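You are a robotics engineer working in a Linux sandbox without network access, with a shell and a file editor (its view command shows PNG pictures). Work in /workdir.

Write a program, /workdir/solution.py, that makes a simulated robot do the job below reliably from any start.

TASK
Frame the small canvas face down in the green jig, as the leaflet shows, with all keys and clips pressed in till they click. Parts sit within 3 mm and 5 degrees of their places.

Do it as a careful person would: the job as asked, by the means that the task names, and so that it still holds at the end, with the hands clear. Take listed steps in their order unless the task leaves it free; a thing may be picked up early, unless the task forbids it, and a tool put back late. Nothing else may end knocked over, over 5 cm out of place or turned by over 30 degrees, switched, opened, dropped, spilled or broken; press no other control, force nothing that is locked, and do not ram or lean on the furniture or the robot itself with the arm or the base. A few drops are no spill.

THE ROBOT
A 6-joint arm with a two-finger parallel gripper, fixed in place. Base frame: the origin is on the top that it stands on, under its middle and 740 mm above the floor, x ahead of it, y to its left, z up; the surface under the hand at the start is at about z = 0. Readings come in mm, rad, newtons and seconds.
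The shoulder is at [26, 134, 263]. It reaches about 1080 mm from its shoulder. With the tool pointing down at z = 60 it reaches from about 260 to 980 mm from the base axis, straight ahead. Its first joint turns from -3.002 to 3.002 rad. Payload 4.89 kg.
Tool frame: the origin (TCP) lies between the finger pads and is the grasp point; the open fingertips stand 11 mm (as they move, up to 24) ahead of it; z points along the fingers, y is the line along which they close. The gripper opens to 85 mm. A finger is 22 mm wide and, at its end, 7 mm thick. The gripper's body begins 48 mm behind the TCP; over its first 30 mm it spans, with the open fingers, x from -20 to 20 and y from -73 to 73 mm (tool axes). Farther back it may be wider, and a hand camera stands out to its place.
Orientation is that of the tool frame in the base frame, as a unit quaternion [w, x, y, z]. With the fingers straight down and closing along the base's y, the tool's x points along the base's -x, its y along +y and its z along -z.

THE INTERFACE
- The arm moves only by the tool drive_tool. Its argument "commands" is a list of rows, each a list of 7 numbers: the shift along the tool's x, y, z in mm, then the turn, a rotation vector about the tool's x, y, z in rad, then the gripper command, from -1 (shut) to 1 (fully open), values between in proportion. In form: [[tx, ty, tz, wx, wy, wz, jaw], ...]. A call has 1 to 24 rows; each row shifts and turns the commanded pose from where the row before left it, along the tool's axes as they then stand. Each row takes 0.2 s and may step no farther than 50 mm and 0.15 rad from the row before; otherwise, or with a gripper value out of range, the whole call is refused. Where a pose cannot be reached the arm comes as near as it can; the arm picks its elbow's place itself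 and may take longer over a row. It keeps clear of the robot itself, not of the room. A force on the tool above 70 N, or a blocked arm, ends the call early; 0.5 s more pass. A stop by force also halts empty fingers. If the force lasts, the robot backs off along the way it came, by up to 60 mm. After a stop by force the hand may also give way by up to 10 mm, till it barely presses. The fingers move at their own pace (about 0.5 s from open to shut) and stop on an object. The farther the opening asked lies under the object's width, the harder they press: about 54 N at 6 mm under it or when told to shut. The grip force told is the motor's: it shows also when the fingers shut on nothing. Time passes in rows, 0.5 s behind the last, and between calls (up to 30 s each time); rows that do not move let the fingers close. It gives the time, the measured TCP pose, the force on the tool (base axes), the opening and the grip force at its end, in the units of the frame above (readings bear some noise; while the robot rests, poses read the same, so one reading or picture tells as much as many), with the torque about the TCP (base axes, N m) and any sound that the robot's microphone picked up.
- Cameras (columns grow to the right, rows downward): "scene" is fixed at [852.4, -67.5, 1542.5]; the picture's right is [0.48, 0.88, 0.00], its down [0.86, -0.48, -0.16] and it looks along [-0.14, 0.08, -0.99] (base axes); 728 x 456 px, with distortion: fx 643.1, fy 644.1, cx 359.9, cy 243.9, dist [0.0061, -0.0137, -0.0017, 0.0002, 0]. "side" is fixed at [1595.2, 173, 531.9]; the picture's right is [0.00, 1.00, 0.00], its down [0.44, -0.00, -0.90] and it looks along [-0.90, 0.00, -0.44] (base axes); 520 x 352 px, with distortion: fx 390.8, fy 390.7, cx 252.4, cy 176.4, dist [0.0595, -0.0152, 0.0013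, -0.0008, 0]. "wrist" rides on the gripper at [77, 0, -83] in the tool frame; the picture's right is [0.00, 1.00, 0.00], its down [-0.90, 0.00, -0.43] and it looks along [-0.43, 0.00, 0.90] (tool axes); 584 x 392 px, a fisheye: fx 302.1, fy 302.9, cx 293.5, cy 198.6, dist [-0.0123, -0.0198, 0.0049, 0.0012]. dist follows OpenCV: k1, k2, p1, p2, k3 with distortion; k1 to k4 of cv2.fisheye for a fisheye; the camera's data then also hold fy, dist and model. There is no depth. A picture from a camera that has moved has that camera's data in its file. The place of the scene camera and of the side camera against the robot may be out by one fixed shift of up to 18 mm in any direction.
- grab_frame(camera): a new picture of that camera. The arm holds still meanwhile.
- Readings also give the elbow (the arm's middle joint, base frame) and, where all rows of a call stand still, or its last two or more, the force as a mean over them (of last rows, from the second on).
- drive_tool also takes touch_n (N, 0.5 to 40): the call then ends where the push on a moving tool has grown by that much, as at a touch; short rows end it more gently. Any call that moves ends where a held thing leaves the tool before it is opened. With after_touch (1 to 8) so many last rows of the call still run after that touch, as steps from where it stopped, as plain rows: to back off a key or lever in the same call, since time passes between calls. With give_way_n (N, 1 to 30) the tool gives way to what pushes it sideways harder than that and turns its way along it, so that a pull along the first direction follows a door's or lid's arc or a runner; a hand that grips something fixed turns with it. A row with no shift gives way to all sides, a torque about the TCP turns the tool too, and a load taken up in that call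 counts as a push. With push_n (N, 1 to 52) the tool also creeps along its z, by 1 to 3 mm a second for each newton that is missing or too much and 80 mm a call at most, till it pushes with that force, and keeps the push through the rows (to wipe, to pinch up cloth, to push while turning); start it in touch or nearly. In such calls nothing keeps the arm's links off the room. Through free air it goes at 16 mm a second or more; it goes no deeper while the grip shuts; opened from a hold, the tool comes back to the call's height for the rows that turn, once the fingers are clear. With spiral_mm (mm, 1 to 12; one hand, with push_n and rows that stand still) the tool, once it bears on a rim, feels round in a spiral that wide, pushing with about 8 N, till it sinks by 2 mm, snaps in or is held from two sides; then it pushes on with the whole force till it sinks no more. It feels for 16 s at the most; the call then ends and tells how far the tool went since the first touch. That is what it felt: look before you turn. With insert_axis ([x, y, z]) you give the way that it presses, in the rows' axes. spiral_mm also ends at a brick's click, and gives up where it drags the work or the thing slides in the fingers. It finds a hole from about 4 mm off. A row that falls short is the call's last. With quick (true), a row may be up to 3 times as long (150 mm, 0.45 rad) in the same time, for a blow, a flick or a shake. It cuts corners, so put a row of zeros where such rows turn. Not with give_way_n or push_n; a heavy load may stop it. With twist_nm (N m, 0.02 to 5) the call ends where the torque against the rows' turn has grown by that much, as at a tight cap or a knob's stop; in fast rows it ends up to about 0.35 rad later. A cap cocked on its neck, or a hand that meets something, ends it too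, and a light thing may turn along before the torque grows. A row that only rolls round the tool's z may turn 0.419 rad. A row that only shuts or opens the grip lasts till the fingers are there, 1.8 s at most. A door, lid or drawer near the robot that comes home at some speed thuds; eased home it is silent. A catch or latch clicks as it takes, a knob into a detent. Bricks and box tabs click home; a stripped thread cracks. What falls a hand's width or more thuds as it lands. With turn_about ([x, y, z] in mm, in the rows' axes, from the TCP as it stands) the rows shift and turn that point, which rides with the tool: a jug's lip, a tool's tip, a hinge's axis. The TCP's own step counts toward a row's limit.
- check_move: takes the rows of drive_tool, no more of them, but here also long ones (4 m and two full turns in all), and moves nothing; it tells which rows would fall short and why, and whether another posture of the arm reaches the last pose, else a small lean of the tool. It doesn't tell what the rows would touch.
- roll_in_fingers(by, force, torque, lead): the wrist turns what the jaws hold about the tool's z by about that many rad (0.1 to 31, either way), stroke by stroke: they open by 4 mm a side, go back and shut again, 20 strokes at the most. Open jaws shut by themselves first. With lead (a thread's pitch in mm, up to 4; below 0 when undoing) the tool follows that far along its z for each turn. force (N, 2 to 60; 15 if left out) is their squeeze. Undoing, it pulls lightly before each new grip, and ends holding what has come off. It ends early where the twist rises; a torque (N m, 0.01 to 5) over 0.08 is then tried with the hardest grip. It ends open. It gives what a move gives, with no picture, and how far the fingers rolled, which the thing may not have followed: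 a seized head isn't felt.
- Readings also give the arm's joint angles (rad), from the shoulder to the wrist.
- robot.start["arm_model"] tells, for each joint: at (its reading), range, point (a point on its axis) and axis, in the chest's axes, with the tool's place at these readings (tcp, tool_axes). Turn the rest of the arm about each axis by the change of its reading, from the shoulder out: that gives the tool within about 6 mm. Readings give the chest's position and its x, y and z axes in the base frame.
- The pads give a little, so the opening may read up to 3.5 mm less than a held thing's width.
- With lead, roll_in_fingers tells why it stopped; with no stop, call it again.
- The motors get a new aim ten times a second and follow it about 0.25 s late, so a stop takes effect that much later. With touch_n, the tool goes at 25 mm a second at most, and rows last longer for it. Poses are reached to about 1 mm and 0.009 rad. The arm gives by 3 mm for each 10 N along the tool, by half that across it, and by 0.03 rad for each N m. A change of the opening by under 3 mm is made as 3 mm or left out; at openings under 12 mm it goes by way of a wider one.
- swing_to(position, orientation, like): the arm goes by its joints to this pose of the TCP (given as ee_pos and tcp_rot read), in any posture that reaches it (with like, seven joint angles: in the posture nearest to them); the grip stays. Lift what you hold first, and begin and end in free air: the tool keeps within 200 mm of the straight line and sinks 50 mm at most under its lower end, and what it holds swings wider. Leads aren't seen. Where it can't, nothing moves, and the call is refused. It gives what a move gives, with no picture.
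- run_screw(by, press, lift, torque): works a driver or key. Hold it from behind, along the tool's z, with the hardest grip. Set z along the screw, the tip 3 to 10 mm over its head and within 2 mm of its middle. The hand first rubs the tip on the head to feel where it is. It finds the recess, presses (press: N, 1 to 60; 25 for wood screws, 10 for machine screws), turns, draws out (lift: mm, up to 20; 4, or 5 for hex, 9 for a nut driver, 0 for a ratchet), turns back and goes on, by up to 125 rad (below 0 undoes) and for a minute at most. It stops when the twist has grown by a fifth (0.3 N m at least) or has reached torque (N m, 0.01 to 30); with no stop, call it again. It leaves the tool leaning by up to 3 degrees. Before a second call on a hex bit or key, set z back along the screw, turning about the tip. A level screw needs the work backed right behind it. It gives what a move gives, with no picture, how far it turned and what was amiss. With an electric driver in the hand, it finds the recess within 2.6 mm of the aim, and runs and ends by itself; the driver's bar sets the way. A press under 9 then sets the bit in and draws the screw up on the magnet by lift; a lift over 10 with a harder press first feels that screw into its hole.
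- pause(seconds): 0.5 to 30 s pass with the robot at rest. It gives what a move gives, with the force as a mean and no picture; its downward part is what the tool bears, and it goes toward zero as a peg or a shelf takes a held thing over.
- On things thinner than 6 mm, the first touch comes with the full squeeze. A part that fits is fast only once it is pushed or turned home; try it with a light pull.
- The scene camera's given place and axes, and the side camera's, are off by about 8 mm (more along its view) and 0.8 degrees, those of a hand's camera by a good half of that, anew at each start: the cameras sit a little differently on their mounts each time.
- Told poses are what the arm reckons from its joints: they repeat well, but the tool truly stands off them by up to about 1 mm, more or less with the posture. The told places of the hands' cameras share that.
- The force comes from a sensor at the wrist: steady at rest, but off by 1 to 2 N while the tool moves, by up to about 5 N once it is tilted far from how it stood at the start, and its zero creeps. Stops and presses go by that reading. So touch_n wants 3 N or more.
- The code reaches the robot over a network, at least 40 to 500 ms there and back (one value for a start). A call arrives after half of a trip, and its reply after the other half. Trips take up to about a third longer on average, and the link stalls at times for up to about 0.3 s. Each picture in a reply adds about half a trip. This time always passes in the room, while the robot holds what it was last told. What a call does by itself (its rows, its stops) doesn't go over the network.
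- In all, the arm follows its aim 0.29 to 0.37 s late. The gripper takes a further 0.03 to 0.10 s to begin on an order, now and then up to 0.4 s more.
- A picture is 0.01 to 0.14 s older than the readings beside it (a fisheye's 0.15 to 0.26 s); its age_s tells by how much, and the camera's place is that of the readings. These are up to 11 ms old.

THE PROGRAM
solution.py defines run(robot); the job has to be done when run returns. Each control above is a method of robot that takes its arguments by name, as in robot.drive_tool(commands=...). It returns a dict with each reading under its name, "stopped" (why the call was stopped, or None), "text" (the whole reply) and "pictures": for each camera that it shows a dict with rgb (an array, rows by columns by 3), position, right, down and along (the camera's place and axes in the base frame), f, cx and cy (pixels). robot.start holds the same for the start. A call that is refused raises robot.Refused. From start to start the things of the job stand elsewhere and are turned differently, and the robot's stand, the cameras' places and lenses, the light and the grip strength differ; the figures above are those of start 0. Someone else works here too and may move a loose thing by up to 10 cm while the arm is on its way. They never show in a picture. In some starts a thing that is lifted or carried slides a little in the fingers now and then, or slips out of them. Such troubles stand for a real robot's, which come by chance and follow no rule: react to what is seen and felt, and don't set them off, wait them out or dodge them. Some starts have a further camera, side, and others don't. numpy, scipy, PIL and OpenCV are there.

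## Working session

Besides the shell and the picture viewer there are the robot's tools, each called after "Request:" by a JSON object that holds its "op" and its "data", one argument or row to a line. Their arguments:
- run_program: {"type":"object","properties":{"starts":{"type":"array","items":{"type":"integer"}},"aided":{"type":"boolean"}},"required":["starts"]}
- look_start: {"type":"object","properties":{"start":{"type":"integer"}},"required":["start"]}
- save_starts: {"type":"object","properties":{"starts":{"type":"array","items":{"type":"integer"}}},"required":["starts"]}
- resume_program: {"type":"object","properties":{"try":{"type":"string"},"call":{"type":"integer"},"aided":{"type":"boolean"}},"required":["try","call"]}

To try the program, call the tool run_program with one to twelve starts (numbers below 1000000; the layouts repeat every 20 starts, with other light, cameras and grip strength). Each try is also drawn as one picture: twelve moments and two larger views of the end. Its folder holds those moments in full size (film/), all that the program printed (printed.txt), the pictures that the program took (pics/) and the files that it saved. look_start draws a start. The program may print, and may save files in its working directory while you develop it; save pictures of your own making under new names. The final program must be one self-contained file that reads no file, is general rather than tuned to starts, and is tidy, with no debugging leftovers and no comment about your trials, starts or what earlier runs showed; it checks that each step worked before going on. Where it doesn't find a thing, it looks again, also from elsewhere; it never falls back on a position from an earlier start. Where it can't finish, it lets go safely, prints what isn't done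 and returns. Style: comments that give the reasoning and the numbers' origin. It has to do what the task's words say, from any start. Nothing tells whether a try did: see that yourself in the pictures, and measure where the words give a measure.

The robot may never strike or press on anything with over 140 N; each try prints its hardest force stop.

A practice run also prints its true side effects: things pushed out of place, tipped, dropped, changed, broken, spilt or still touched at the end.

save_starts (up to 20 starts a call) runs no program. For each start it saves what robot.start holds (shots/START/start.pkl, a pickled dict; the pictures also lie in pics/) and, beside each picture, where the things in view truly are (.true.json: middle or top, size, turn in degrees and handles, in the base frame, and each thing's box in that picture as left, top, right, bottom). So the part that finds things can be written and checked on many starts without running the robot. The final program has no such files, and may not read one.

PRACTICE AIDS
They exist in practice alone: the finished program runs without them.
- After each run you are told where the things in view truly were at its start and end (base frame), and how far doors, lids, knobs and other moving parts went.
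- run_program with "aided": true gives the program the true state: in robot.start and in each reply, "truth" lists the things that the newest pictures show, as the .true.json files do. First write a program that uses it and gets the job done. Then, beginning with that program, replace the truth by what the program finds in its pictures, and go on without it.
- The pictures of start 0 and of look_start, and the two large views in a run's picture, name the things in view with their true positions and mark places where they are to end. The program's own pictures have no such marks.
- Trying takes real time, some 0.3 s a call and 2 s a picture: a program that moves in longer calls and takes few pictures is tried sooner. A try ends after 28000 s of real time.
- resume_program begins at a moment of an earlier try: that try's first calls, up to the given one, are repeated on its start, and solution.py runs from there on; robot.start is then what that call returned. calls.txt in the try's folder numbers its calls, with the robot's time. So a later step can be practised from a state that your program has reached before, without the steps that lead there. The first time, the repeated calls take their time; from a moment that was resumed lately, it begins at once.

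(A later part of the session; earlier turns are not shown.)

```bash
cd /workdir; cat src/p5*
```

```text
# ----------------------------------------------------------------------------------------
# Finding things in pictures
# ----------------------------------------------------------------------------------------

class Kind:
    """A sort of thing: its look (an Outline or a Solid), the least distance between the middles
    of two of them, and boxes (low, high) that fill it."""

    def __init__(self, name, look, apart, *boxes):
        self.name, self.look, self.apart, self.boxes = name, look, apart, boxes
        self.small = isinstance(look, Solid)
        self.middle = (np.min([low for low, _ in boxes], 0) + np.max([high for _, high in boxes], 0)) / 2


def moulding_kind(name, length):
    half = length / 2
    return Kind(name, MOULDINGS[length], 28, ((-half + 5, -17, 0), (half - 5, 0, MOULDING_HEIGHT)),
                ((-half + 22, 0, 0), (half - 22, 17, MOULDING_HEIGHT)),
                ((-half + 36, 17, 0), (half - 36, 17 + LIP_WIDTH, LIP_HEIGHT)))


LONG, SHORT = moulding_kind("long moulding", FRAME_LENGTH), moulding_kind("short moulding", FRAME_WIDTH)
RACK = Kind("clip holder", HOLDER, 45, ((-105, -25, 0), (105, 25, 16)))
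PICTURE = Kind("canvas", CANVAS, 150, ((-120, -90, 0), (120, 90, CLOTH_TOP)),  # cloth, then the five bars
               *[((x0, y0, 0), (x1, y1, CANVAS_HEIGHT)) for x0, x1, y0, y1 in
                 ((-120, -92, -90, 90), (92, 120, -90, 90), (-92, 92, -90, -62), (-92, 92, 62, 90), (-11, 11, -62, 62))])
KEYS = Kind("key", KEY, 16, ((-10, -7.2, -8), (10, 7.2, 8)))
CLIPS = Kind("clip", CLIP, 16, ((-7, -7, 0), (27, 7, TAB_THICKNESS)), ((-7, -7, 0), (7, 7, KNOB_TOP)),
             ((-3, -3, -PIN_LENGTH), (3, 3, 0)))


class Thing:
    def __init__(self, kind, pose, match, view):
        self.kind, self.pose, self.match, self.view = kind, pose, match, view
        self.placed = False
        self.sure = False  # seen whole and from above
        self.failures = 0
        self.best = match  # of all looks so far; splashes of paint stay under 0.85
        self.doubts = 0  # how often a close look has not borne it out

    @property
    def credit(self):
        return self.best - 0.1 * self.doubts

    def seen(self, pose, match):
        self.pose, self.match, self.best = pose, match, max(self.best, match)
        if match > 0.88:
            self.doubts = 0

    @property
    def point(self):
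        return apply(self.pose, self.kind.middle)

    def boxes(self, pose=None):
        return [Box(self.pose if pose is None else pose, low, high) for low, high in self.kind.boxes]

    def points(self, pose=None):
        return np.vstack([box.points(8 if self.kind.small else 24) for box in self.boxes(pose)])


def match_shape(chart, cell, face, angles, band):
    """For each cell of a chart: how well a face centred there fits at its best turn (mean
    inside less mean in a band round it), and that turn."""
    half = math.ceil((norm(face[:, :2], axis=1).max() + band) / cell) + 1
    padded = cv2.copyMakeBorder(chart, half, half, half, half, cv2.BORDER_CONSTANT, value=0)
    best, turns = np.full(chart.shape, -np.inf, np.float32), np.zeros(chart.shape)
    for angle in angles:
        inside = np.zeros((2 * half + 1,) * 2, np.uint8)
        corners = apply(turn(z=angle), face)[:, :2] / cell + half
        cv2.fillPoly(inside, [(corners * 16).round().astype(np.int32)], 1, shift=4)
        gap = cv2.distanceTransform(1 - inside, cv2.DIST_L2, 3) * cell
        around = (gap > 0) & (gap <= band)
        score = cv2.matchTemplate(padded, np.float32(inside / inside.sum() - around / around.sum()), cv2.TM_CCORR)
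        turns[score > best] = angle
        best = np.maximum(best, score)
    return best, turns


def peaks(score, window, least, count):
    top = (score >= cv2.dilate(score, np.ones((window, window), np.uint8))) & (score > least)
    return sorted(map(tuple, np.argwhere(top)), key=lambda cell: -score[cell])[:count]


def find_jig(views):
    """The green plate, 360 by 300. The ratio of green to red is used because a colour cast
    only shifts it as a whole. The blocks then give the exact pose."""
    grid = ground_grid(shift(*views[0].pose[:2, 3], PLATE_TOP), (1700, 1700), 8.0)
    total, count = np.zeros(grid.shape[:2], np.float32), 1e-3
    for view in views:
        smooth = np.log(cv2.GaussianBlur(view.rgb, (0, 0), 1.5) + 8)
        green, shown = view.from_above(smooth[..., 1] - smooth[..., 0], grid)
        total, count = total + green * shown, count + shown
    green = total / count - np.median((total / count)[count > 0.5])
    chart = np.float32(((5 * green).clip(0, 1) - 0.4) * (count > 0.5))
    score, turns = match_shape(chart, 8.0, GREEN_FACE, np.radians(range(0, 180, 2)), 20)
    for cell in peaks(score, 21, 0.4, 3):
        pose, share, _ = fit_outline(JIG, level([*grid[cell][:2], 0], turns[cell]), views,
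                                     (10, 10, 0, 0, 0, 0.05), (14, 10, 6, 4, 4), (3, 3, 3, 0.007, 0.007, 0.007))
        if share > 0.45:
            return pose
    return None


def find_leaflet(views, jig, guess=None):
    """The white board, standing beside one of the jig's long sides (or near a guess). Tried
    on a coarse grid of poses, then on finer ones, then fitted by its edges."""
    def ring(out):
        corners = rectangle(-BOARD_WIDTH / 2 - out, BOARD_WIDTH / 2 + out, -out, BOARD_LENGTH + out, 0)
        return np.vstack([np.linspace(a, b, 8, endpoint=False) for a, b in zip(corners, np.roll(corners, -1, 0))])

    charts = []
    for view in views:
        white = cv2.morphologyEx(view.rgb.min(2), cv2.MORPH_CLOSE, np.ones((7, 7)))  # wipes the print
        charts.append((cv2.GaussianBlur(white, (0, 0), 1.5) / 40 - 3).clip(-0.5, 0.5) * view.usable)

    def best(poses, margin):
        points = apply(BOARD, np.vstack([ring(-margin), ring(-70), ring(margin)]))
        points = points @ poses[:, :3, :3].transpose(0, 2, 1) + poses[:, None, :3, 3]
        score = 0
        for view, chart in zip(views, charts):
            pixels = view.project(points).astype(np.float32)
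            score = score + cv2.remap(chart, pixels, None, cv2.INTER_LINEAR) @ np.repeat([1, 0.5, -1], 32)
        return poses[score.argmax()]

    def around(pose, across, along, step, angle, count):
        spots = lattice(np.arange(-across, across + 1, step), np.arange(-along, along + 1, step), [0])
        return np.array([pose @ turn(z=k * angle) for k in range(-count, count + 1)])[:, None] + \
            np.array([shift(*pose[:3, :3] @ spot) - np.eye(4) for spot in spots])

    guesses = [jig @ turn(z=k * math.pi) @ shift(y=270) for k in (0, 1)] if guess is None else [guess]
    pose = best(np.concatenate([around(g, 240, 140, 20, rad(5), 6).reshape(-1, 4, 4) for g in guesses]), 22)
    pose = best(around(pose, 28, 28, 4, rad(1), 7).reshape(-1, 4, 4), 7)
    board, share, _ = fit_outline(LEAFLET, pose @ BOARD, views, (5, 5, 5, 0.004, 0.02, 0.02), (6, 4, 3, 3))
    foot = board @ inv(BOARD)
    return level([*foot[:2, 3], 0], yaw_of(foot)), share


def shows_holes(view, outline, pose):
    """Whether a hole is dark where there should be one. It tells a long moulding from a short
    one when an end is hidden."""
    darkness = []
    for hole in outline.holes:
        pixels = view.project(apply(pose, hole.mean(0) + np.array([(0, 0, 0), (8, 0, 0), (-8, 0, 0)])))
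        if view.shows(pixels).all():
            inside, *beside = map_coordinates(view.rgb[..., 0], pixels.T[::-1], order=1)
            darkness.append(inside / (min(beside) + 1))
    return not outline.holes or min(darkness, default=1) < 0.75


def find_large(view, bench, kinds, taken):
    """Mouldings, holder and canvas, by the shapes of their top faces. `taken` are the boxes of
    what is known to stand there for good; they count neither for nor against a shape."""
    centre = (apply(inv(bench), view.pose[:3, 3] + view.pose[2, 3] * view.pose[:3, 2]) * [1, 1, 0])
    grid = ground_grid(bench @ shift(*centre) @ shift(z=22), (840, 840), 3.0)
    rgb, shown = view.from_above(cv2.GaussianBlur(view.rgb, (0, 0), 0.8), grid)
    on_bench = np.all(np.abs(apply(inv(bench), grid)[..., :2] - BENCH_MIDDLE) < BENCH_HALF, -1)
    known = np.zeros(view.usable.shape, np.uint8)
    for box in taken:
        cv2.fillConvexPoly(known, cv2.convexHull(view.project(box.points(40)).round().astype(np.int32)), 1)
    shown &= on_bench & (view.from_above(known, grid)[0] == 0)
    # Wood is 2 to 3 times as bright as the bench, with at least 1.22 times as much red as blue.
    red, _, blue = np.moveaxis(rgb + 1, -1, 0)
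    charts = {WOOD: (red / BENCH_GREY - 1.3).clip(0, 1) * (6 * (red / blue - 1.05)).clip(0, 1),
              WHITE: (1.5 * (blue / BENCH_GREY - 1.2)).clip(0, 1)}
    found = []
    for kind in kinds:
        chart = np.float32((charts[kind.look.mix] - 0.4) * shown)
        if chart.max() < 0.2:
            continue
        angles = np.radians(range(0, 360 if kind in (LONG, SHORT) else 180, 3))
        score, turns = match_shape(chart, 3.0, kind.look.faces[0], angles, 12)
        for cell in peaks(score, 9, 0.35, 6):
            pose = level([*grid[cell][:2], 0], turns[cell] + yaw_of(bench))
            for guess in [pose, pose @ turn(z=math.pi)][:1 + (kind in (LONG, SHORT))]:
                fitted, share, _ = fit_outline(kind.look, guess, [view], (6, 5, 0, 0, 0, 0.04), (9, 5, 3, 2))
                tilted, more, _ = fit_outline(kind.look, fitted, [view], (4, 4, 10, 0.1, 0.1, 0.03), (9, 6, 4, 2, 2))
                if more > share + 0.12:  # it lies on something
                    fitted, share = tilted, more - 0.05
                in_view = view.shows(view.project(apply(fitted, kind.look.points))).mean() > 0.6
                if share > 0.68 and in_view and shows_holes(view, kind.look, fitted):
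                    found.append(Thing(kind, fitted, share, view))
    kept = []
    for thing in sorted(found, key=lambda t: -t.match):
        # Only a moulding that lies across another can share its ground.
        if not any(box.gap(np.r_[thing.point[:2], other.pose[2, 3] + 2]) < 5
                   and (abs(thing.pose[:3, 0] @ other.pose[:3, 0]) > 0.97 or other.kind is PICTURE)
                   for other in kept for box in other.boxes()):
            kept.append(thing)
    return kept


def find_small(view, bench, kind, ground_at, ruled_out):
    """Keys or clips: spots of their colour, each then compared with drawings of the part."""
    reach = 0.9 * view.pose[2, 3] + 40
    grid = ground_grid(shift(*view.pose[:2, 3] + 0.5 * view.pose[2, 3] * view.pose[:2, 2], 12), (2 * reach,) * 2, BAR_CELL)
    chart, shown = view.from_above(view.channel(kind.look.mix), grid)
    # Cut off by the hand or the picture's edge, the end of a block looks like a small part.
    inner = shown & (cv2.erode(view.from_above(view.field, grid)[0], np.ones((19, 19))) > 0)
    inner &= np.all(np.abs(apply(inv(bench), grid)[..., :2] - BENCH_MIDDLE) < BENCH_HALF, -1)
    if not inner.any():
        return []
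    chart[~shown] = np.percentile(chart[inner], 30)
    smooth = cv2.GaussianBlur(chart, (0, 0), 2.0)
    spots = smooth - backdrop(smooth)
    found = []
    for cell in peaks(np.float32(spots * inner), 13, 22 if kind is KEYS else 15, 14):
        ray, point = grid[cell] - view.pose[:3, 3], grid[cell]
        for _ in range(2):
            ground = ground_at(point)
            point = grid[cell] + ray * (ground + 11 - grid[cell][2]) / ray[2]
        if ruled_out(kind, point) or any(norm(thing.point - point) < 16 for thing in found):
            continue
        match, pose = search_solid(kind.look, np.r_[point[:2], ground], view, kind.look.attitudes)[0]
        # Splashes of paint have the size of these parts, but are duller or of another hue.
        red, green, blue = Patch(view, kind.look, apply(pose, kind.middle), 22).colour(pose) + 1
        if kind is KEYS:
            match -= max(0, 140 - green) / 150 + 2 * max(0, abs(red / blue - 0.97) - 0.08)
        else:
            off_hue = abs(green - blue - 0.6 * (red - blue)) / max(red - blue, 50)
            match -= max(0, 110 - green) / 300 + 3 * max(0, off_hue - 0.05) + max(0, 0.25 - (red - blue) / green)
        if match > 0.52 and view.shows(view.project(apply(pose, kind.look.corners))).mean() > 0.55:
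            found.append(Thing(kind, pose, match, view))
    return found


def knob_offset(view, top, across):
    """How far along the jaws' line a held clip's knob, bright between the dark pads, is seen
    from where it is reckoned to be."""
    offsets = np.arange(-2, 2.01, 0.1)
    probes = top + (offsets[:, None] + [-7.4, -6.2, 6.2, 7.4])[..., None] * across
    image = cv2.GaussianBlur(view.channel((1, 0, -0.5)), (0, 0), 0.7)
    return offsets[np.argmax([-1, 1, 1, -1] @ map_coordinates(image, view.project(probes).T[::-1], order=1))]


def tab_heading(view, hole):
    """Which way the tab of a clip standing in a hole points, and how clearly. Polished brass
    can be as pale as the wood, so this goes by the tab's three edges, not its colour."""
    image = cv2.GaussianBlur(view.rgb, (0, 0), 0.7)
    edges = [((x, 7 * side, 0), (0, 0.7, 0)) for x in range(9, 27) for side in (-1, 1)]
    edges += [((27, y, 0), (0.7, 0, 0)) for y in range(-6, 7)]
    points, across = (np.array(column, float) for column in zip(*edges))
    yaws, scores = np.radians(np.arange(0, 360, 0.5)), []
    for yaw in yaws:
        pose = level(hole + (TAB_THICKNESS + 0.6) * UP, yaw)
        pixels = view.project(apply(pose, np.stack([points - across, points + across]))).astype(np.float32)
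        one, other = cv2.remap(image, pixels, None, cv2.INTER_LINEAR)
        scores.append(np.sqrt(norm(one - other, axis=1)).mean())
    scores = np.convolve(np.tile(scores, 3), np.hanning(9), "same")[len(yaws):-len(yaws)]
    return yaws[scores.argmax()], scores.max() / np.median(scores)
```

```bash
cd /workdir; cat src/p6*; cat src/p7*
```

```text
# ----------------------------------------------------------------------------------------
# The workplace: what stands where, looking about and getting about
# ----------------------------------------------------------------------------------------

SIGHT = np.array([-math.sin(rad(18)), 0, math.cos(rad(18))])  # middle of the view past the fingers
COUNT = {LONG: 2, SHORT: 2, RACK: 1, PICTURE: 1, KEYS: 4, CLIPS: 4}


def leaflet_boxes(pose, doubt):
    """Board, foot and the struts behind the board, grown by the doubt in their place."""
    half = BOARD_WIDTH / 2
    return [Box(pose @ BOARD, (-half, 0, -3), (half, BOARD_LENGTH, 0), doubt),
            Box(pose, (-half - doubt, -doubt, 0), (half + doubt, FOOT_DEPTH + doubt, 3)),
            Box(pose, (-half + 60, 100, 0), (half - 60, 165, 170))]


def smallest_gap(boxes, centres, radii):
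    """For each pose's balls, the smallest gap to the boxes; beyond 50 mm is of no interest."""
    gap = np.full(len(centres), 50.0)
    low, high = (centres - radii[:, None]).min(0), (centres + radii[:, None]).max(0)
    for box in boxes:
        near = np.all((low < box.pose[:3, 3] + box.extent + 12) & (high > box.pose[:3, 3] - box.extent - 12), 1)
        if near.any():
            gap = np.minimum(gap, (box.gap(centres[:, near]) - radii[near]).min(1))
    return gap


class Workplace:
    def __init__(self, robot):
        self.robot, self.arm = robot, Arm(robot)
        self.mount, self.gain = np.eye(4), 1.0
        self.jig = self.leaflet = None
        self.doubt = 15.0  # in the leaflet's place, till the camera is calibrated
        self.things = []
        self.held = self.grasp = None  # the part in the hand, and the tool's pose in its axes

    # ---- room to move

    def fixtures(self):
        """The jig, the robot's base plate and the chest behind the bench (160 high)."""
        blocks = [Box(self.jig, *np.sort([low * corner, high * corner], 0)) for corner in lattice([-1, 1], [-1, 1], [1])
                  for low, high in ((np.array([105, 125, 0]), np.array([174, 144, BLOCK_TOP])),
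                                    (np.array([155, 75, 0]), np.array([174, 144, BLOCK_TOP])))]
        return blocks + [Box(self.jig, (-180, -150, 0), (180, 150, PLATE_TOP)), BASE_PLATE,
                         Box(self.jig, (-410, 472, 0), (410, 1100, 165))]

    def boxes(self, *skip, leaflet=True):
        boxes = self.fixtures() + (leaflet_boxes(self.leaflet, self.doubt) if leaflet else [])
        return boxes + [box for thing in self.things if thing.credit > 0.66 and thing not in (*skip, self.held)
                        for box in thing.boxes()]

    def swing_range(self, boxes):
        """How far the first joint can turn either way before the shoulder, which sticks out
        at the height of the leaflet's top, would meet something."""
        now = posture(self.arm.aim[None])[0][0, 0]
        swings = now + 0.01 * np.arange(-300, 301)
        shoulder = SHOULDER + SHOULDER_OFFSET * np.c_[-np.sin(swings), np.cos(swings), 0 * swings]
        gap = np.min([box.gap(shoulder) for box in boxes if box.pose[2, 3] + box.extent[2] > 160], 0)
        blocked = swings[gap < min(SHOULDER_RADIUS + LINK_MARGIN, gap[300] - 0.5)]
        return blocked[blocked < now].max(initial=-3), blocked[blocked > now].min(initial=3)

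    def room(self, poses, opening, boxes, spare=0.0, load=np.zeros((0, 3))):
        """The smallest gap between the robot and anything else at each pose; -99 out of range.
        The hand, and the points of a load (tool frame), are taken `spare` mm larger."""
        poses = np.asarray(poses)
        joints, links, sizes = posture(poses)
        least, most = self.swing_range(boxes)
        valid = np.flatnonzero(in_range(joints) & (joints[:, 0] > least) & (joints[:, 0] < most))
        gap = np.full(len(poses), -99.0)
        if len(valid):
            hand = np.vstack([hand_balls(opening), at_height(load, 0)])
            points = hand[:, :3] @ poses[valid, :3, :3].transpose(0, 2, 1) + poses[valid, None, :3, 3]
            centres, radii = np.concatenate([links[valid], points], 1), np.r_[sizes + LINK_MARGIN, hand[:, 3] + spare]
            height = (centres[..., 2] - radii).min(1)
            gap[valid] = np.minimum(smallest_gap(boxes, centres, radii), np.where(height < 0, height, np.inf))
            own = np.flatnonzero(hand[:, 3])
            balls = np.concatenate([links[valid, -WRIST_BALLS:], points[:, own]], 1)
            gap[valid[~clear_of_itself(links[valid], balls, np.r_[sizes[-WRIST_BALLS:], hand[own, 3]])]] = -99.0
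        return gap

    def ground_at(self, point):
        """Height of what a small part would lie on there."""
        boxes = self.fixtures()[:-2] + [box for thing in self.things if not thing.kind.small and thing is not self.held
                                        for box in thing.boxes()]
        heights = np.arange(0.0, 60.0, 0.5)
        column = np.c_[np.tile(point[:2], (len(heights), 1)), heights]
        return heights[np.min([box.gap(column) for box in boxes], 0) <= 0.01].max(initial=0.0)

    def routes(self, start, goal, hanging, room):
        """Lists of stops between two poses, the low and direct ones first: a part that slips
        should not fall far. `hanging` are the points of hand and load, in the tool frame."""
        def lifted(pose, height):
            return raised(pose, max(0.0, height - apply(pose, hanging)[:, 2].min()))

        def bearing(point):
            return math.atan2(*(point - SHOULDER)[1::-1])

        @lru_cache(None)
        def over(end, height):
            """The stop over an end; where straight up is tight, the hand backs out along its
            fingers. If the end itself is tight, the way out may be as tight."""
            pose = (start, goal)[end]
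            least = min(room([pose], 0), 0) - 0.5
            stops = (lifted(pose @ shift(z=-back), height) for back in (0, 40, 80))
            tight = None
            for stop in (stop for stop in stops if room(line(pose, stop, 15.0), 0) >= least):
                if room([stop], 5) >= 0:
                    return stop
                tight = stop if tight is None else tight
            return tight

        low = 32.0 if self.held else 56.0  # over mouldings on the bench; over clips on the frame
        middle = tool_poses(posture(np.array([start, goal]))[0].mean(0)[None])[0]
        detours = [apply(self.jig, spot) for spot in ((0, 0, 0), (260, 40, 0), (0, -130, 0), (-230, -110, 0), (380, 200, 0))]
        for heights, vias in (((low, 45, 56, 90), [None]), ((45, 70), detours), ((170, 310), [None] + detours)):
            for height in sorted({max(h, low) for h in heights}):
                for first, last in dict.fromkeys([(height, height), (low, height), (height, low)]):
                    up, top = over(0, first), over(1, last)
                    for via in vias if up is not None and top is not None else ():
                        if via is None:
                            yield [up, top]
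                            continue
                        for like in (middle, start, goal):
                            attitude = turn(z=bearing(via) - bearing(like[:3, 3])) @ like
                            yield [up, lifted(moved(attitude, via + UP * min(up[2, 3], top[2, 3])), height), top]

    def travel(self, goal):
        """Goes to a pose in free air by a way on which nothing is touched."""
        arm = self.arm
        arm.rezero()
        opening, boxes = max(arm.width, 0.0), self.boxes()
        load = self.held.points(inv(self.grasp)) if self.held else np.zeros((0, 3))
        hanging = np.vstack([finger_points(opening), load])
        step, angle = (30.0, 0.1) if self.held else (45.0, 0.13)

        def room(poses, spare):
            return self.room(poses, opening, boxes, spare, load).min()

        refusals = 0
        for stops in self.routes(arm.aim, goal, hanging, room):
            if not np.isfinite(posture(np.array(stops))[0]).all():
                continue
            # The arm lags 0.3 s and cuts corners, so it halts for a row at each.
            across = [pose for a, b in zip(stops, stops[1:]) for pose in (*glide(a, b, hanging, step, angle), b)]
            if room(across, 5) < min(0.0, room(stops[:1], 5) - 0.5, max(room(stops[-1:], 5) - 0.5, -4)):
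                continue
            path = [*line(arm.aim, stops[0], 20.0), stops[0]] * int(distance(arm.aim, stops[0]) > 0.5) + across
            path += [stops[-1], *line(stops[-1], goal, 15.0)] * int(distance(stops[-1], goal) > 0.5)
            if arm.can_follow(path):
                arm.follow(path)
                return
            refusals += 1
            if refusals > 5:
                break
        raise Failed("no clear way")

    # ---- looking

    def snap(self):
        """A picture from the hand. It is up to 0.26 s old, so the arm rests first."""
        self.arm.rest(1)
        view = View(self.robot.grab_frame(camera="wrist")["pictures"]["wrist"], self.mount, self.gain)
        view.hide_hand(self.arm.pose, self.arm.width)
        return view

    def look(self, point, span, yaw=None, slant=0.0, toward=np.zeros(3)):
        """Looks at a point from `span` mm, as nearly from above (or at that slant, toward that
        side) as the room allows, else from farther off. A yaw says which way is up in the picture."""
        poses, costs = [], []
        for heading, lean in lattice(np.radians(range(0, 360, 15)), np.radians([-68, -55, -42, -30, -18, -5, 8, 22])):
            pose = hand_pose((0, 0, 0), heading, lean)
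            wanted = norm(turn_between(self.arm.aim, pose)) * 0.1 if yaw is None else 1 - math.cos(heading - yaw)
            for far in (1.0, 1.35, 1.8):
                poses.append(moved(pose, point - pose[:3, :3] @ (HAND_CAMERA + far * span * SIGHT)))
                costs.append(abs(abs(lean + rad(18)) - slant) + wanted - toward @ pose[:3, :3] @ SIGHT + 1.2 * (far - 1))
        costs = np.where(self.room(poses, self.arm.opening, self.boxes(), 6) > 0, costs, np.inf)
        for _ in range(4):
            if not np.isfinite(costs.min()):
                break
            pose = poses[costs.argmin()]
            try:
                self.travel(pose)
                return self.snap()
            except Failed:
                if self.arm.stopped:
                    raise
                costs[[distance(pose, other) < 0.4 * span for other in poses]] = np.inf
        raise Failed("no place to look from")

    def screen(self, view):
        """Takes the leaflet out of a picture: it is as white as a key, and has clips printed on it."""
        for box in leaflet_boxes(self.leaflet, 1.5)[:2]:
            view.hide_sheet(box)
        return view

    def loose(self, kind):
        return [thing for thing in self.things if thing.kind is kind and not thing.placed and thing is not self.held]

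    def update(self, view, kinds=COUNT, focus=None):
        """Brings the list of loose things up to date with what a picture shows well."""
        def well_seen(thing):
            points = np.vstack([thing.points(), thing.point + lattice([-20, 20], [-20, 20], [0])])
            return (view.shows(view.project(points)).mean() > 0.95 and not hidden(thing.point)
                    and norm((thing.point - view.pose[:3, 3])[:2]) < 0.6 * view.pose[2, 3])

        def hidden(point):
            ray = np.linspace(point, view.pose[:3, 3], 60)
            return min(box.gap(ray).min() for box in leaflet_boxes(self.leaflet, 4) + [BASE_PLATE]) < 4

        def ruled_out(kind, point):
            sight = (point - view.pose[:3, 3]) / norm(point - view.pose[:3, 3])
            known = [(thing.point, 17) for thing in self.things if thing.placed and thing.kind is kind]
            known += [(thing.point, 10) for thing in self.things if thing.view is view and thing.kind is KEYS and thing.match > 0.85]
            known += [(screw, 6) for screw in apply(self.jig, SCREWS)]
            return any(norm(np.cross(spot - point, sight)) < radius for spot, radius in known)

        def merge(found, sorts):
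            for new in found:
                new.sure = well_seen(new)
            for old in sorted((thing for kind in sorts for thing in self.loose(kind)), key=lambda t: t is not focus):
                same = [new for new in found if new.kind is old.kind and norm(new.point - old.point) < old.kind.apart]
                if same:
                    new = same[0]
                    found.remove(new)
                    if new.sure or old is focus or new.match > old.match and not old.sure:
                        old.seen(new.pose, new.match)
                        old.sure, old.view = new.sure, view
                elif well_seen(old) and not (old.kind.small and (old.doubts or old is focus)):
                    self.things.remove(old)  # doubtful spots are kept, or they would be found anew
            self.things += found
            for kind in sorts:  # with all of a kind accounted for, poor matches are something else
                if sum(t.kind is kind and (t.placed or t.sure and t.credit > 0.88) for t in self.things) >= COUNT[kind]:
                    self.things = [t for t in self.things
                                   if t not in self.loose(kind) or t.credit > 0.88 or t.doubts or t is focus]

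        self.screen(view)
        large = [kind for kind in kinds if not kind.small]
        if large:
            taken = self.fixtures()[:8] + [box for thing in self.things if thing.placed for box in thing.boxes()]
            merge(find_large(view, self.jig, large, taken), large)
        for kind in kinds:
            if kind.small:
                merge(find_small(view, self.jig, kind, self.ground_at, ruled_out), [kind])

    def survey(self, spots, span=340, **how):
        self.arm.grip(85)
        for x, y in spots:
            try:
                self.update(self.look(apply(self.jig, (x, y, 0)), span, **how))
            except Failed as trouble:
                print("could not look at a part of the bench:", trouble)
                self.back_off()

    def back_off(self):
        """After a stop: straight up a little, so that the next way starts in free air."""
        if self.arm.stopped:
            self.arm.nudge(25 * UP, 10)

    # ---- first bearings

    def look_round(self, swing):
        """Three pictures all round from 420 mm up, well above the leaflet. Only the hand rolls:
        a swing of the arm could push the leaflet over with the shoulder."""
        arm = self.arm

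        def lookout(angle, roll):
            return shift(*SHOULDER[:2]) @ turn(z=angle) @ hand_pose((520, SIDE_OFFSET, 420), roll)

        now = posture(arm.pose[None])[0][0]
        arm.move(raised(arm.aim, max(0.0, 340 - arm.aim[2, 3])))
        arm.move(lookout(now[0], -now[5]))
        rolls = np.array([-2.1, 0, 2.1]) * (1 if now[5] > 0 else -1)
        count = 1 + math.ceil(max(abs(swing - now[0]) / 0.08, abs(rolls[0] + now[5]) / 0.1))
        arm.follow([lookout(*x) for x in np.linspace((now[0], -now[5]), (swing, rolls[0]), count)])
        views = []
        for roll in rolls:
            arm.move(lookout(swing, roll))
            views.append(self.snap())
        return views

    def regrade(self, views, factor):
        self.gain = self.gain * factor
        for view in views:
            view.rgb *= np.float32(factor)

    def get_bearings(self):
        """Finds the jig and the leaflet. The bench's grey then sets the pictures' brightness,
        and the leaflet's paper their white."""
        self.arm.grip(85)
        swing = posture(self.arm.pose[None])[0][0, 0]
        for _ in range(4):
            views = self.look_round(swing)
            self.jig = find_jig(views)
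            if self.jig is not None:
                # From a little left of the jig the leaflet's face is seen, not its back.
                beside = math.atan2(*(self.jig[:3, 3] - SHOULDER)[1::-1]) + 0.15
                if swing <= beside + 0.1:
                    break
                swing = beside
            else:
                swing += math.copysign(0.4, 0.5 - swing)  # on toward the middle of the bench
        if self.jig is None:
            raise Failed("the jig was not found")
        around = ground_grid(self.jig, (700, 430), 6.0)
        greys = [grey[shown] for grey, shown in (view.from_above(view.channel((0, 1, 0)), around) for view in views)]
        self.regrade(views, BENCH_GREY / np.percentile(np.concatenate(greys), 20))
        self.leaflet, _ = find_leaflet(views, self.jig)
        page = ground_grid(self.leaflet @ BOARD @ shift(y=BOARD_LENGTH / 2), (BOARD_WIDTH - 40, BOARD_LENGTH - 40), 10.0)
        paper = np.vstack([rgb[shown] for rgb, shown in (view.from_above(view.rgb, page) for view in views)])
        paper = np.median(paper[paper[:, 1] >= np.median(paper[:, 1])], 0) if len(paper) else np.ones(3)
        self.regrade(views, paper[1] / paper)
        if apply(inv(self.jig), self.leaflet[:3, 3])[1] < 0:
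            self.jig = self.jig @ turn(z=math.pi)
        return views

    def calibrate(self, views):
        """The hand camera sits about 5 mm and half a degree off its told place. The jig's
        blocks, seen from all round, near and far, show by how much. Looks that are barred by
        the doubt in the leaflet's place are made up for once that is known better."""
        plan = [((0, 0), 300, 0, 0), ((140, 110), 150, 0.8, 0.4), ((0, 0), 270, 1.6, 0.3), ((140, -110), 150, -0.6, 0.0),
                ((0, 0), 270, -1.6, 0.3), ((140, -110), 150, -2.6, 0.4), ((0, 0), 300, -3.1, 0)]
        high, views = views, list(views)
        for _ in range(2):
            barred = []
            for (x, y), span, yaw, slant in plan:
                try:
                    views.append(self.look(apply(self.jig, (x, y, BLOCK_TOP)), span, yaw_of(self.jig) + yaw, slant))
                except Failed:
                    self.back_off()
                    barred.append(((x, y), span, yaw, slant))
            self.jig, share, change = fit_outline(JIG, self.jig, views, (8, 8, 0.7, 0, 0, 0.03),
                                                  (10, 8, 5, 3, 2, 1.5, 1.5), (5, 5, 5, 0.01, 0.01, 0.01))
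            self.mount = self.mount @ change
            self.jig[2, 3] = 0.0
            for view in views:
                view.pose = view.told @ self.mount
            self.leaflet, _ = find_leaflet(high, self.jig, self.leaflet)
            self.doubt, plan = 4.0, barred
        if share < 0.6:
            raise Failed("the camera could not be calibrated on the jig")
        return views


# ----------------------------------------------------------------------------------------
# Ways to take hold of the parts
# ----------------------------------------------------------------------------------------

# A pair of faces for the jaws, in the part's axes: the line along which they close, groups
# of points that the pads should cover, the part's width there (0 if it is not known), the
# opening to come in with, planes (normal, offset) that the fingers must stay beyond, and
# how good a hold it is.
Faces = namedtuple("Faces", "axis contacts width opening planes worth")
Grasp = namedtuple("Grasp", "tool opening width worth")  # the tool's pose is in the part's axes
LEANS = np.radians([0, -15, 15, -30, 30, -45, 45, -58, 58])


def spread(middle, half, count=5):
    return middle + np.linspace(-half, half, count)


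def bar_faces(axis, middle, width, openings, floors, top, worth):
    """Both sides of a bar round a point; the fingertips stay above a floor."""
    contacts = middle + lattice(spread(0, 9), spread((top + floors[0]) / 2, (top - floors[0]) / 2 - 1)) @ [np.cross(axis, Z), Z]
    return [Faces(axis, [contacts], width, opening, [(Z, floor)], worth - 0.02 * (openings[0] - opening))
            for opening in openings for floor in floors]


# Mouldings are taken above the lip and near the middle, so that they hang level. Where they
# lie close together only the 7 mm thin ends of the fingers go between them.
MOULDING_FACES = [faces for x in (0, -25, 25, -55, 55) for faces in
                  bar_faces(Y, x * X, MOULDING_WIDTH, (46, 40), (10, 17.5), MOULDING_HEIGHT, 1 - abs(x) / 130)]
# The canvas lies face down, so the fingertips stay 6 mm above its cloth.
CROSSBAR_FACES = [faces for y in (0, -28, 28) for faces in
                  bar_faces(X, y * Y, CROSSBAR_WIDTH, (36,), (6,), CANVAS_HEIGHT, 1 - abs(y) / 100)]
STRETCHER_FACES = [faces for axis, x, y in [(X, -106, 0), (X, 106, 0)] + [(Y, *p) for p in lattice([-34, 34], [-76, 76])]
                   for faces in bar_faces(axis, x * X + y * Y, STRETCHER_WIDTH, (42,), (5.5,), CANVAS_HEIGHT, 0.8)]
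KEY_FACES = [Faces(X, [lattice([0], spread(0, 6), spread(0, 7, 8))], 20, 32, [], 1.6),
             Faces(Y, [lattice([x], [0], spread(0, 7, 8)) for x in (-9, 9)], 14.4, 27, [], 1.3),
             Faces(Z, [lattice(spread(0, 8), spread(0, 4), [0])], KEY_HEIGHT, 28, [], 1.0)]
ABOVE_TAB = (Z, TAB_THICKNESS + 1.2)
KNOB_FACES = [Faces(X, [lattice([0], spread(0, 3), spread(7.2, 4.2))], KNOB_WIDTH, 26, [ABOVE_TAB], 1.3),
              Faces(Y, [lattice(spread(0, 3), [0], spread(7.2, 4.2))], KNOB_WIDTH, 26, [], 1.2)]
TAB_FACES = [Faces(Z, [lattice(spread(19, 7), spread(0, 5), [0.8])], TAB_THICKNESS, 16, [(X, 9.0)], 1.0)]

# Any hold will do to set a part aside. To put it in, the fingers must also clear the frame.
ANY_FACES = {LONG: MOULDING_FACES, SHORT: MOULDING_FACES, PICTURE: CROSSBAR_FACES + STRETCHER_FACES,
             KEYS: KEY_FACES, CLIPS: KNOB_FACES + TAB_FACES}
FITTING_FACES = {LONG: (MOULDING_FACES, []), SHORT: (MOULDING_FACES, []), PICTURE: (CROSSBAR_FACES, []),
                 KEYS: (KEY_FACES[:2], [(Z, 0.5)]), CLIPS: (KNOB_FACES, [ABOVE_TAB])}
HANDY_WAYS_UP = {LONG: [Z], SHORT: [Z], PICTURE: [Z], KEYS: [Z, -Z], CLIPS: [Y, -Y]}


def rough_faces(part):
    """The jaws across a small part from any side. It turns as they shut, so such a hold only
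    serves to take it out of a corner."""
    if not part.kind.small:
        return []
    core = lattice(*[spread(0, 5, 3)] * 3) + (6.8 * Z if part.kind is CLIPS else 0)
    faces = []
    for yaw in np.radians(range(0, 180, 15)):
        axis = apply(turn(z=yaw), X) @ part.pose[:3, :3]
        low, high = np.percentile(part.kind.look.corners @ axis, [0, 100])
        contacts = core + np.outer((low + high) / 2 - core @ axis, axis)
        faces.append(Faces(axis, [contacts], 0, 4 * math.ceil((high - low + 7) / 4), [], 0.5))
    return faces


def ground_plane(kind, up, clearance):
    """The plane just above what a small part rests on, when `up` (its axes) is upward."""
    return up, (kind.look.corners @ up).min() + clearance


def pinches(faces, up, planes):
    """For each lean about the closing line: the fingers set so that the pads cover the most,
    and set a little to either side of that, in case something is in the way."""
    if abs(up @ faces.axis) > 0.62:
        return
    down = faces.axis * (up @ faces.axis) - up
    contacts = np.array(faces.contacts)
    middle = contacts.mean((0, 1))
    tips = lattice(np.arange(-14, 14.1, 1.0), np.arange(-8, 14, 0.25))
    fingers = finger_points(faces.opening) - finger_reach(faces.opening) * Z
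    for lean in LEANS:
        z = apply(turn(*lean * faces.axis), down / norm(down))
        axes = np.array([np.cross(faces.axis, z), faces.axis, z])
        points = middle + tips @ axes[::2]
        free = np.ones(len(tips), bool)
        for normal, offset in faces.planes + planes:
            free &= points @ normal + (fingers @ axes @ normal).min() >= offset
        across, ahead = np.moveaxis((contacts - middle) @ axes[::2].T - tips[free, None, None], -1, 0)
        cover = (np.minimum(11 - np.abs(across), -ahead) / 2).clip(0, 1).mean(-1).min(-1)
        hold = cover - 0.005 * np.abs(tips[free, 0]) + 0.003 * tips[free, 1]
        if hold.max(initial=0) < 0.2:
            continue
        aside = tips[free, 0] - tips[free, 0][hold.argmax()]
        for band in [aside == 0] + [aside > 4, aside < -4] * (faces.width <= 20):
            k = np.where(band, hold, 0).argmax()
            for side in (1, -1) if band[k] and hold[k] >= 0.2 else ():
                tool = shift(*points[free][k] - finger_reach(faces.width) * z)
                tool[:3, :3] = axes.T * [side, side, 1]
                yield Grasp(tool, faces.opening, faces.width, faces.worth * hold[k] - 0.2 * abs(lean))


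def grasps_of(part, faces, planes):
    up = part.pose[2, :3]
    # A small part that leans on something is also tried with the fingertips above that.
    clearances = [0.9, 6.0] if np.abs(up).max() < 0.98 else [0.9]
    grounds = [[ground_plane(part.kind, up, c)] for c in clearances] if part.kind.small else [[]]
    return [grasp for pair in faces for ground in grounds for grasp in pinches(pair, up, planes + ground)]
```

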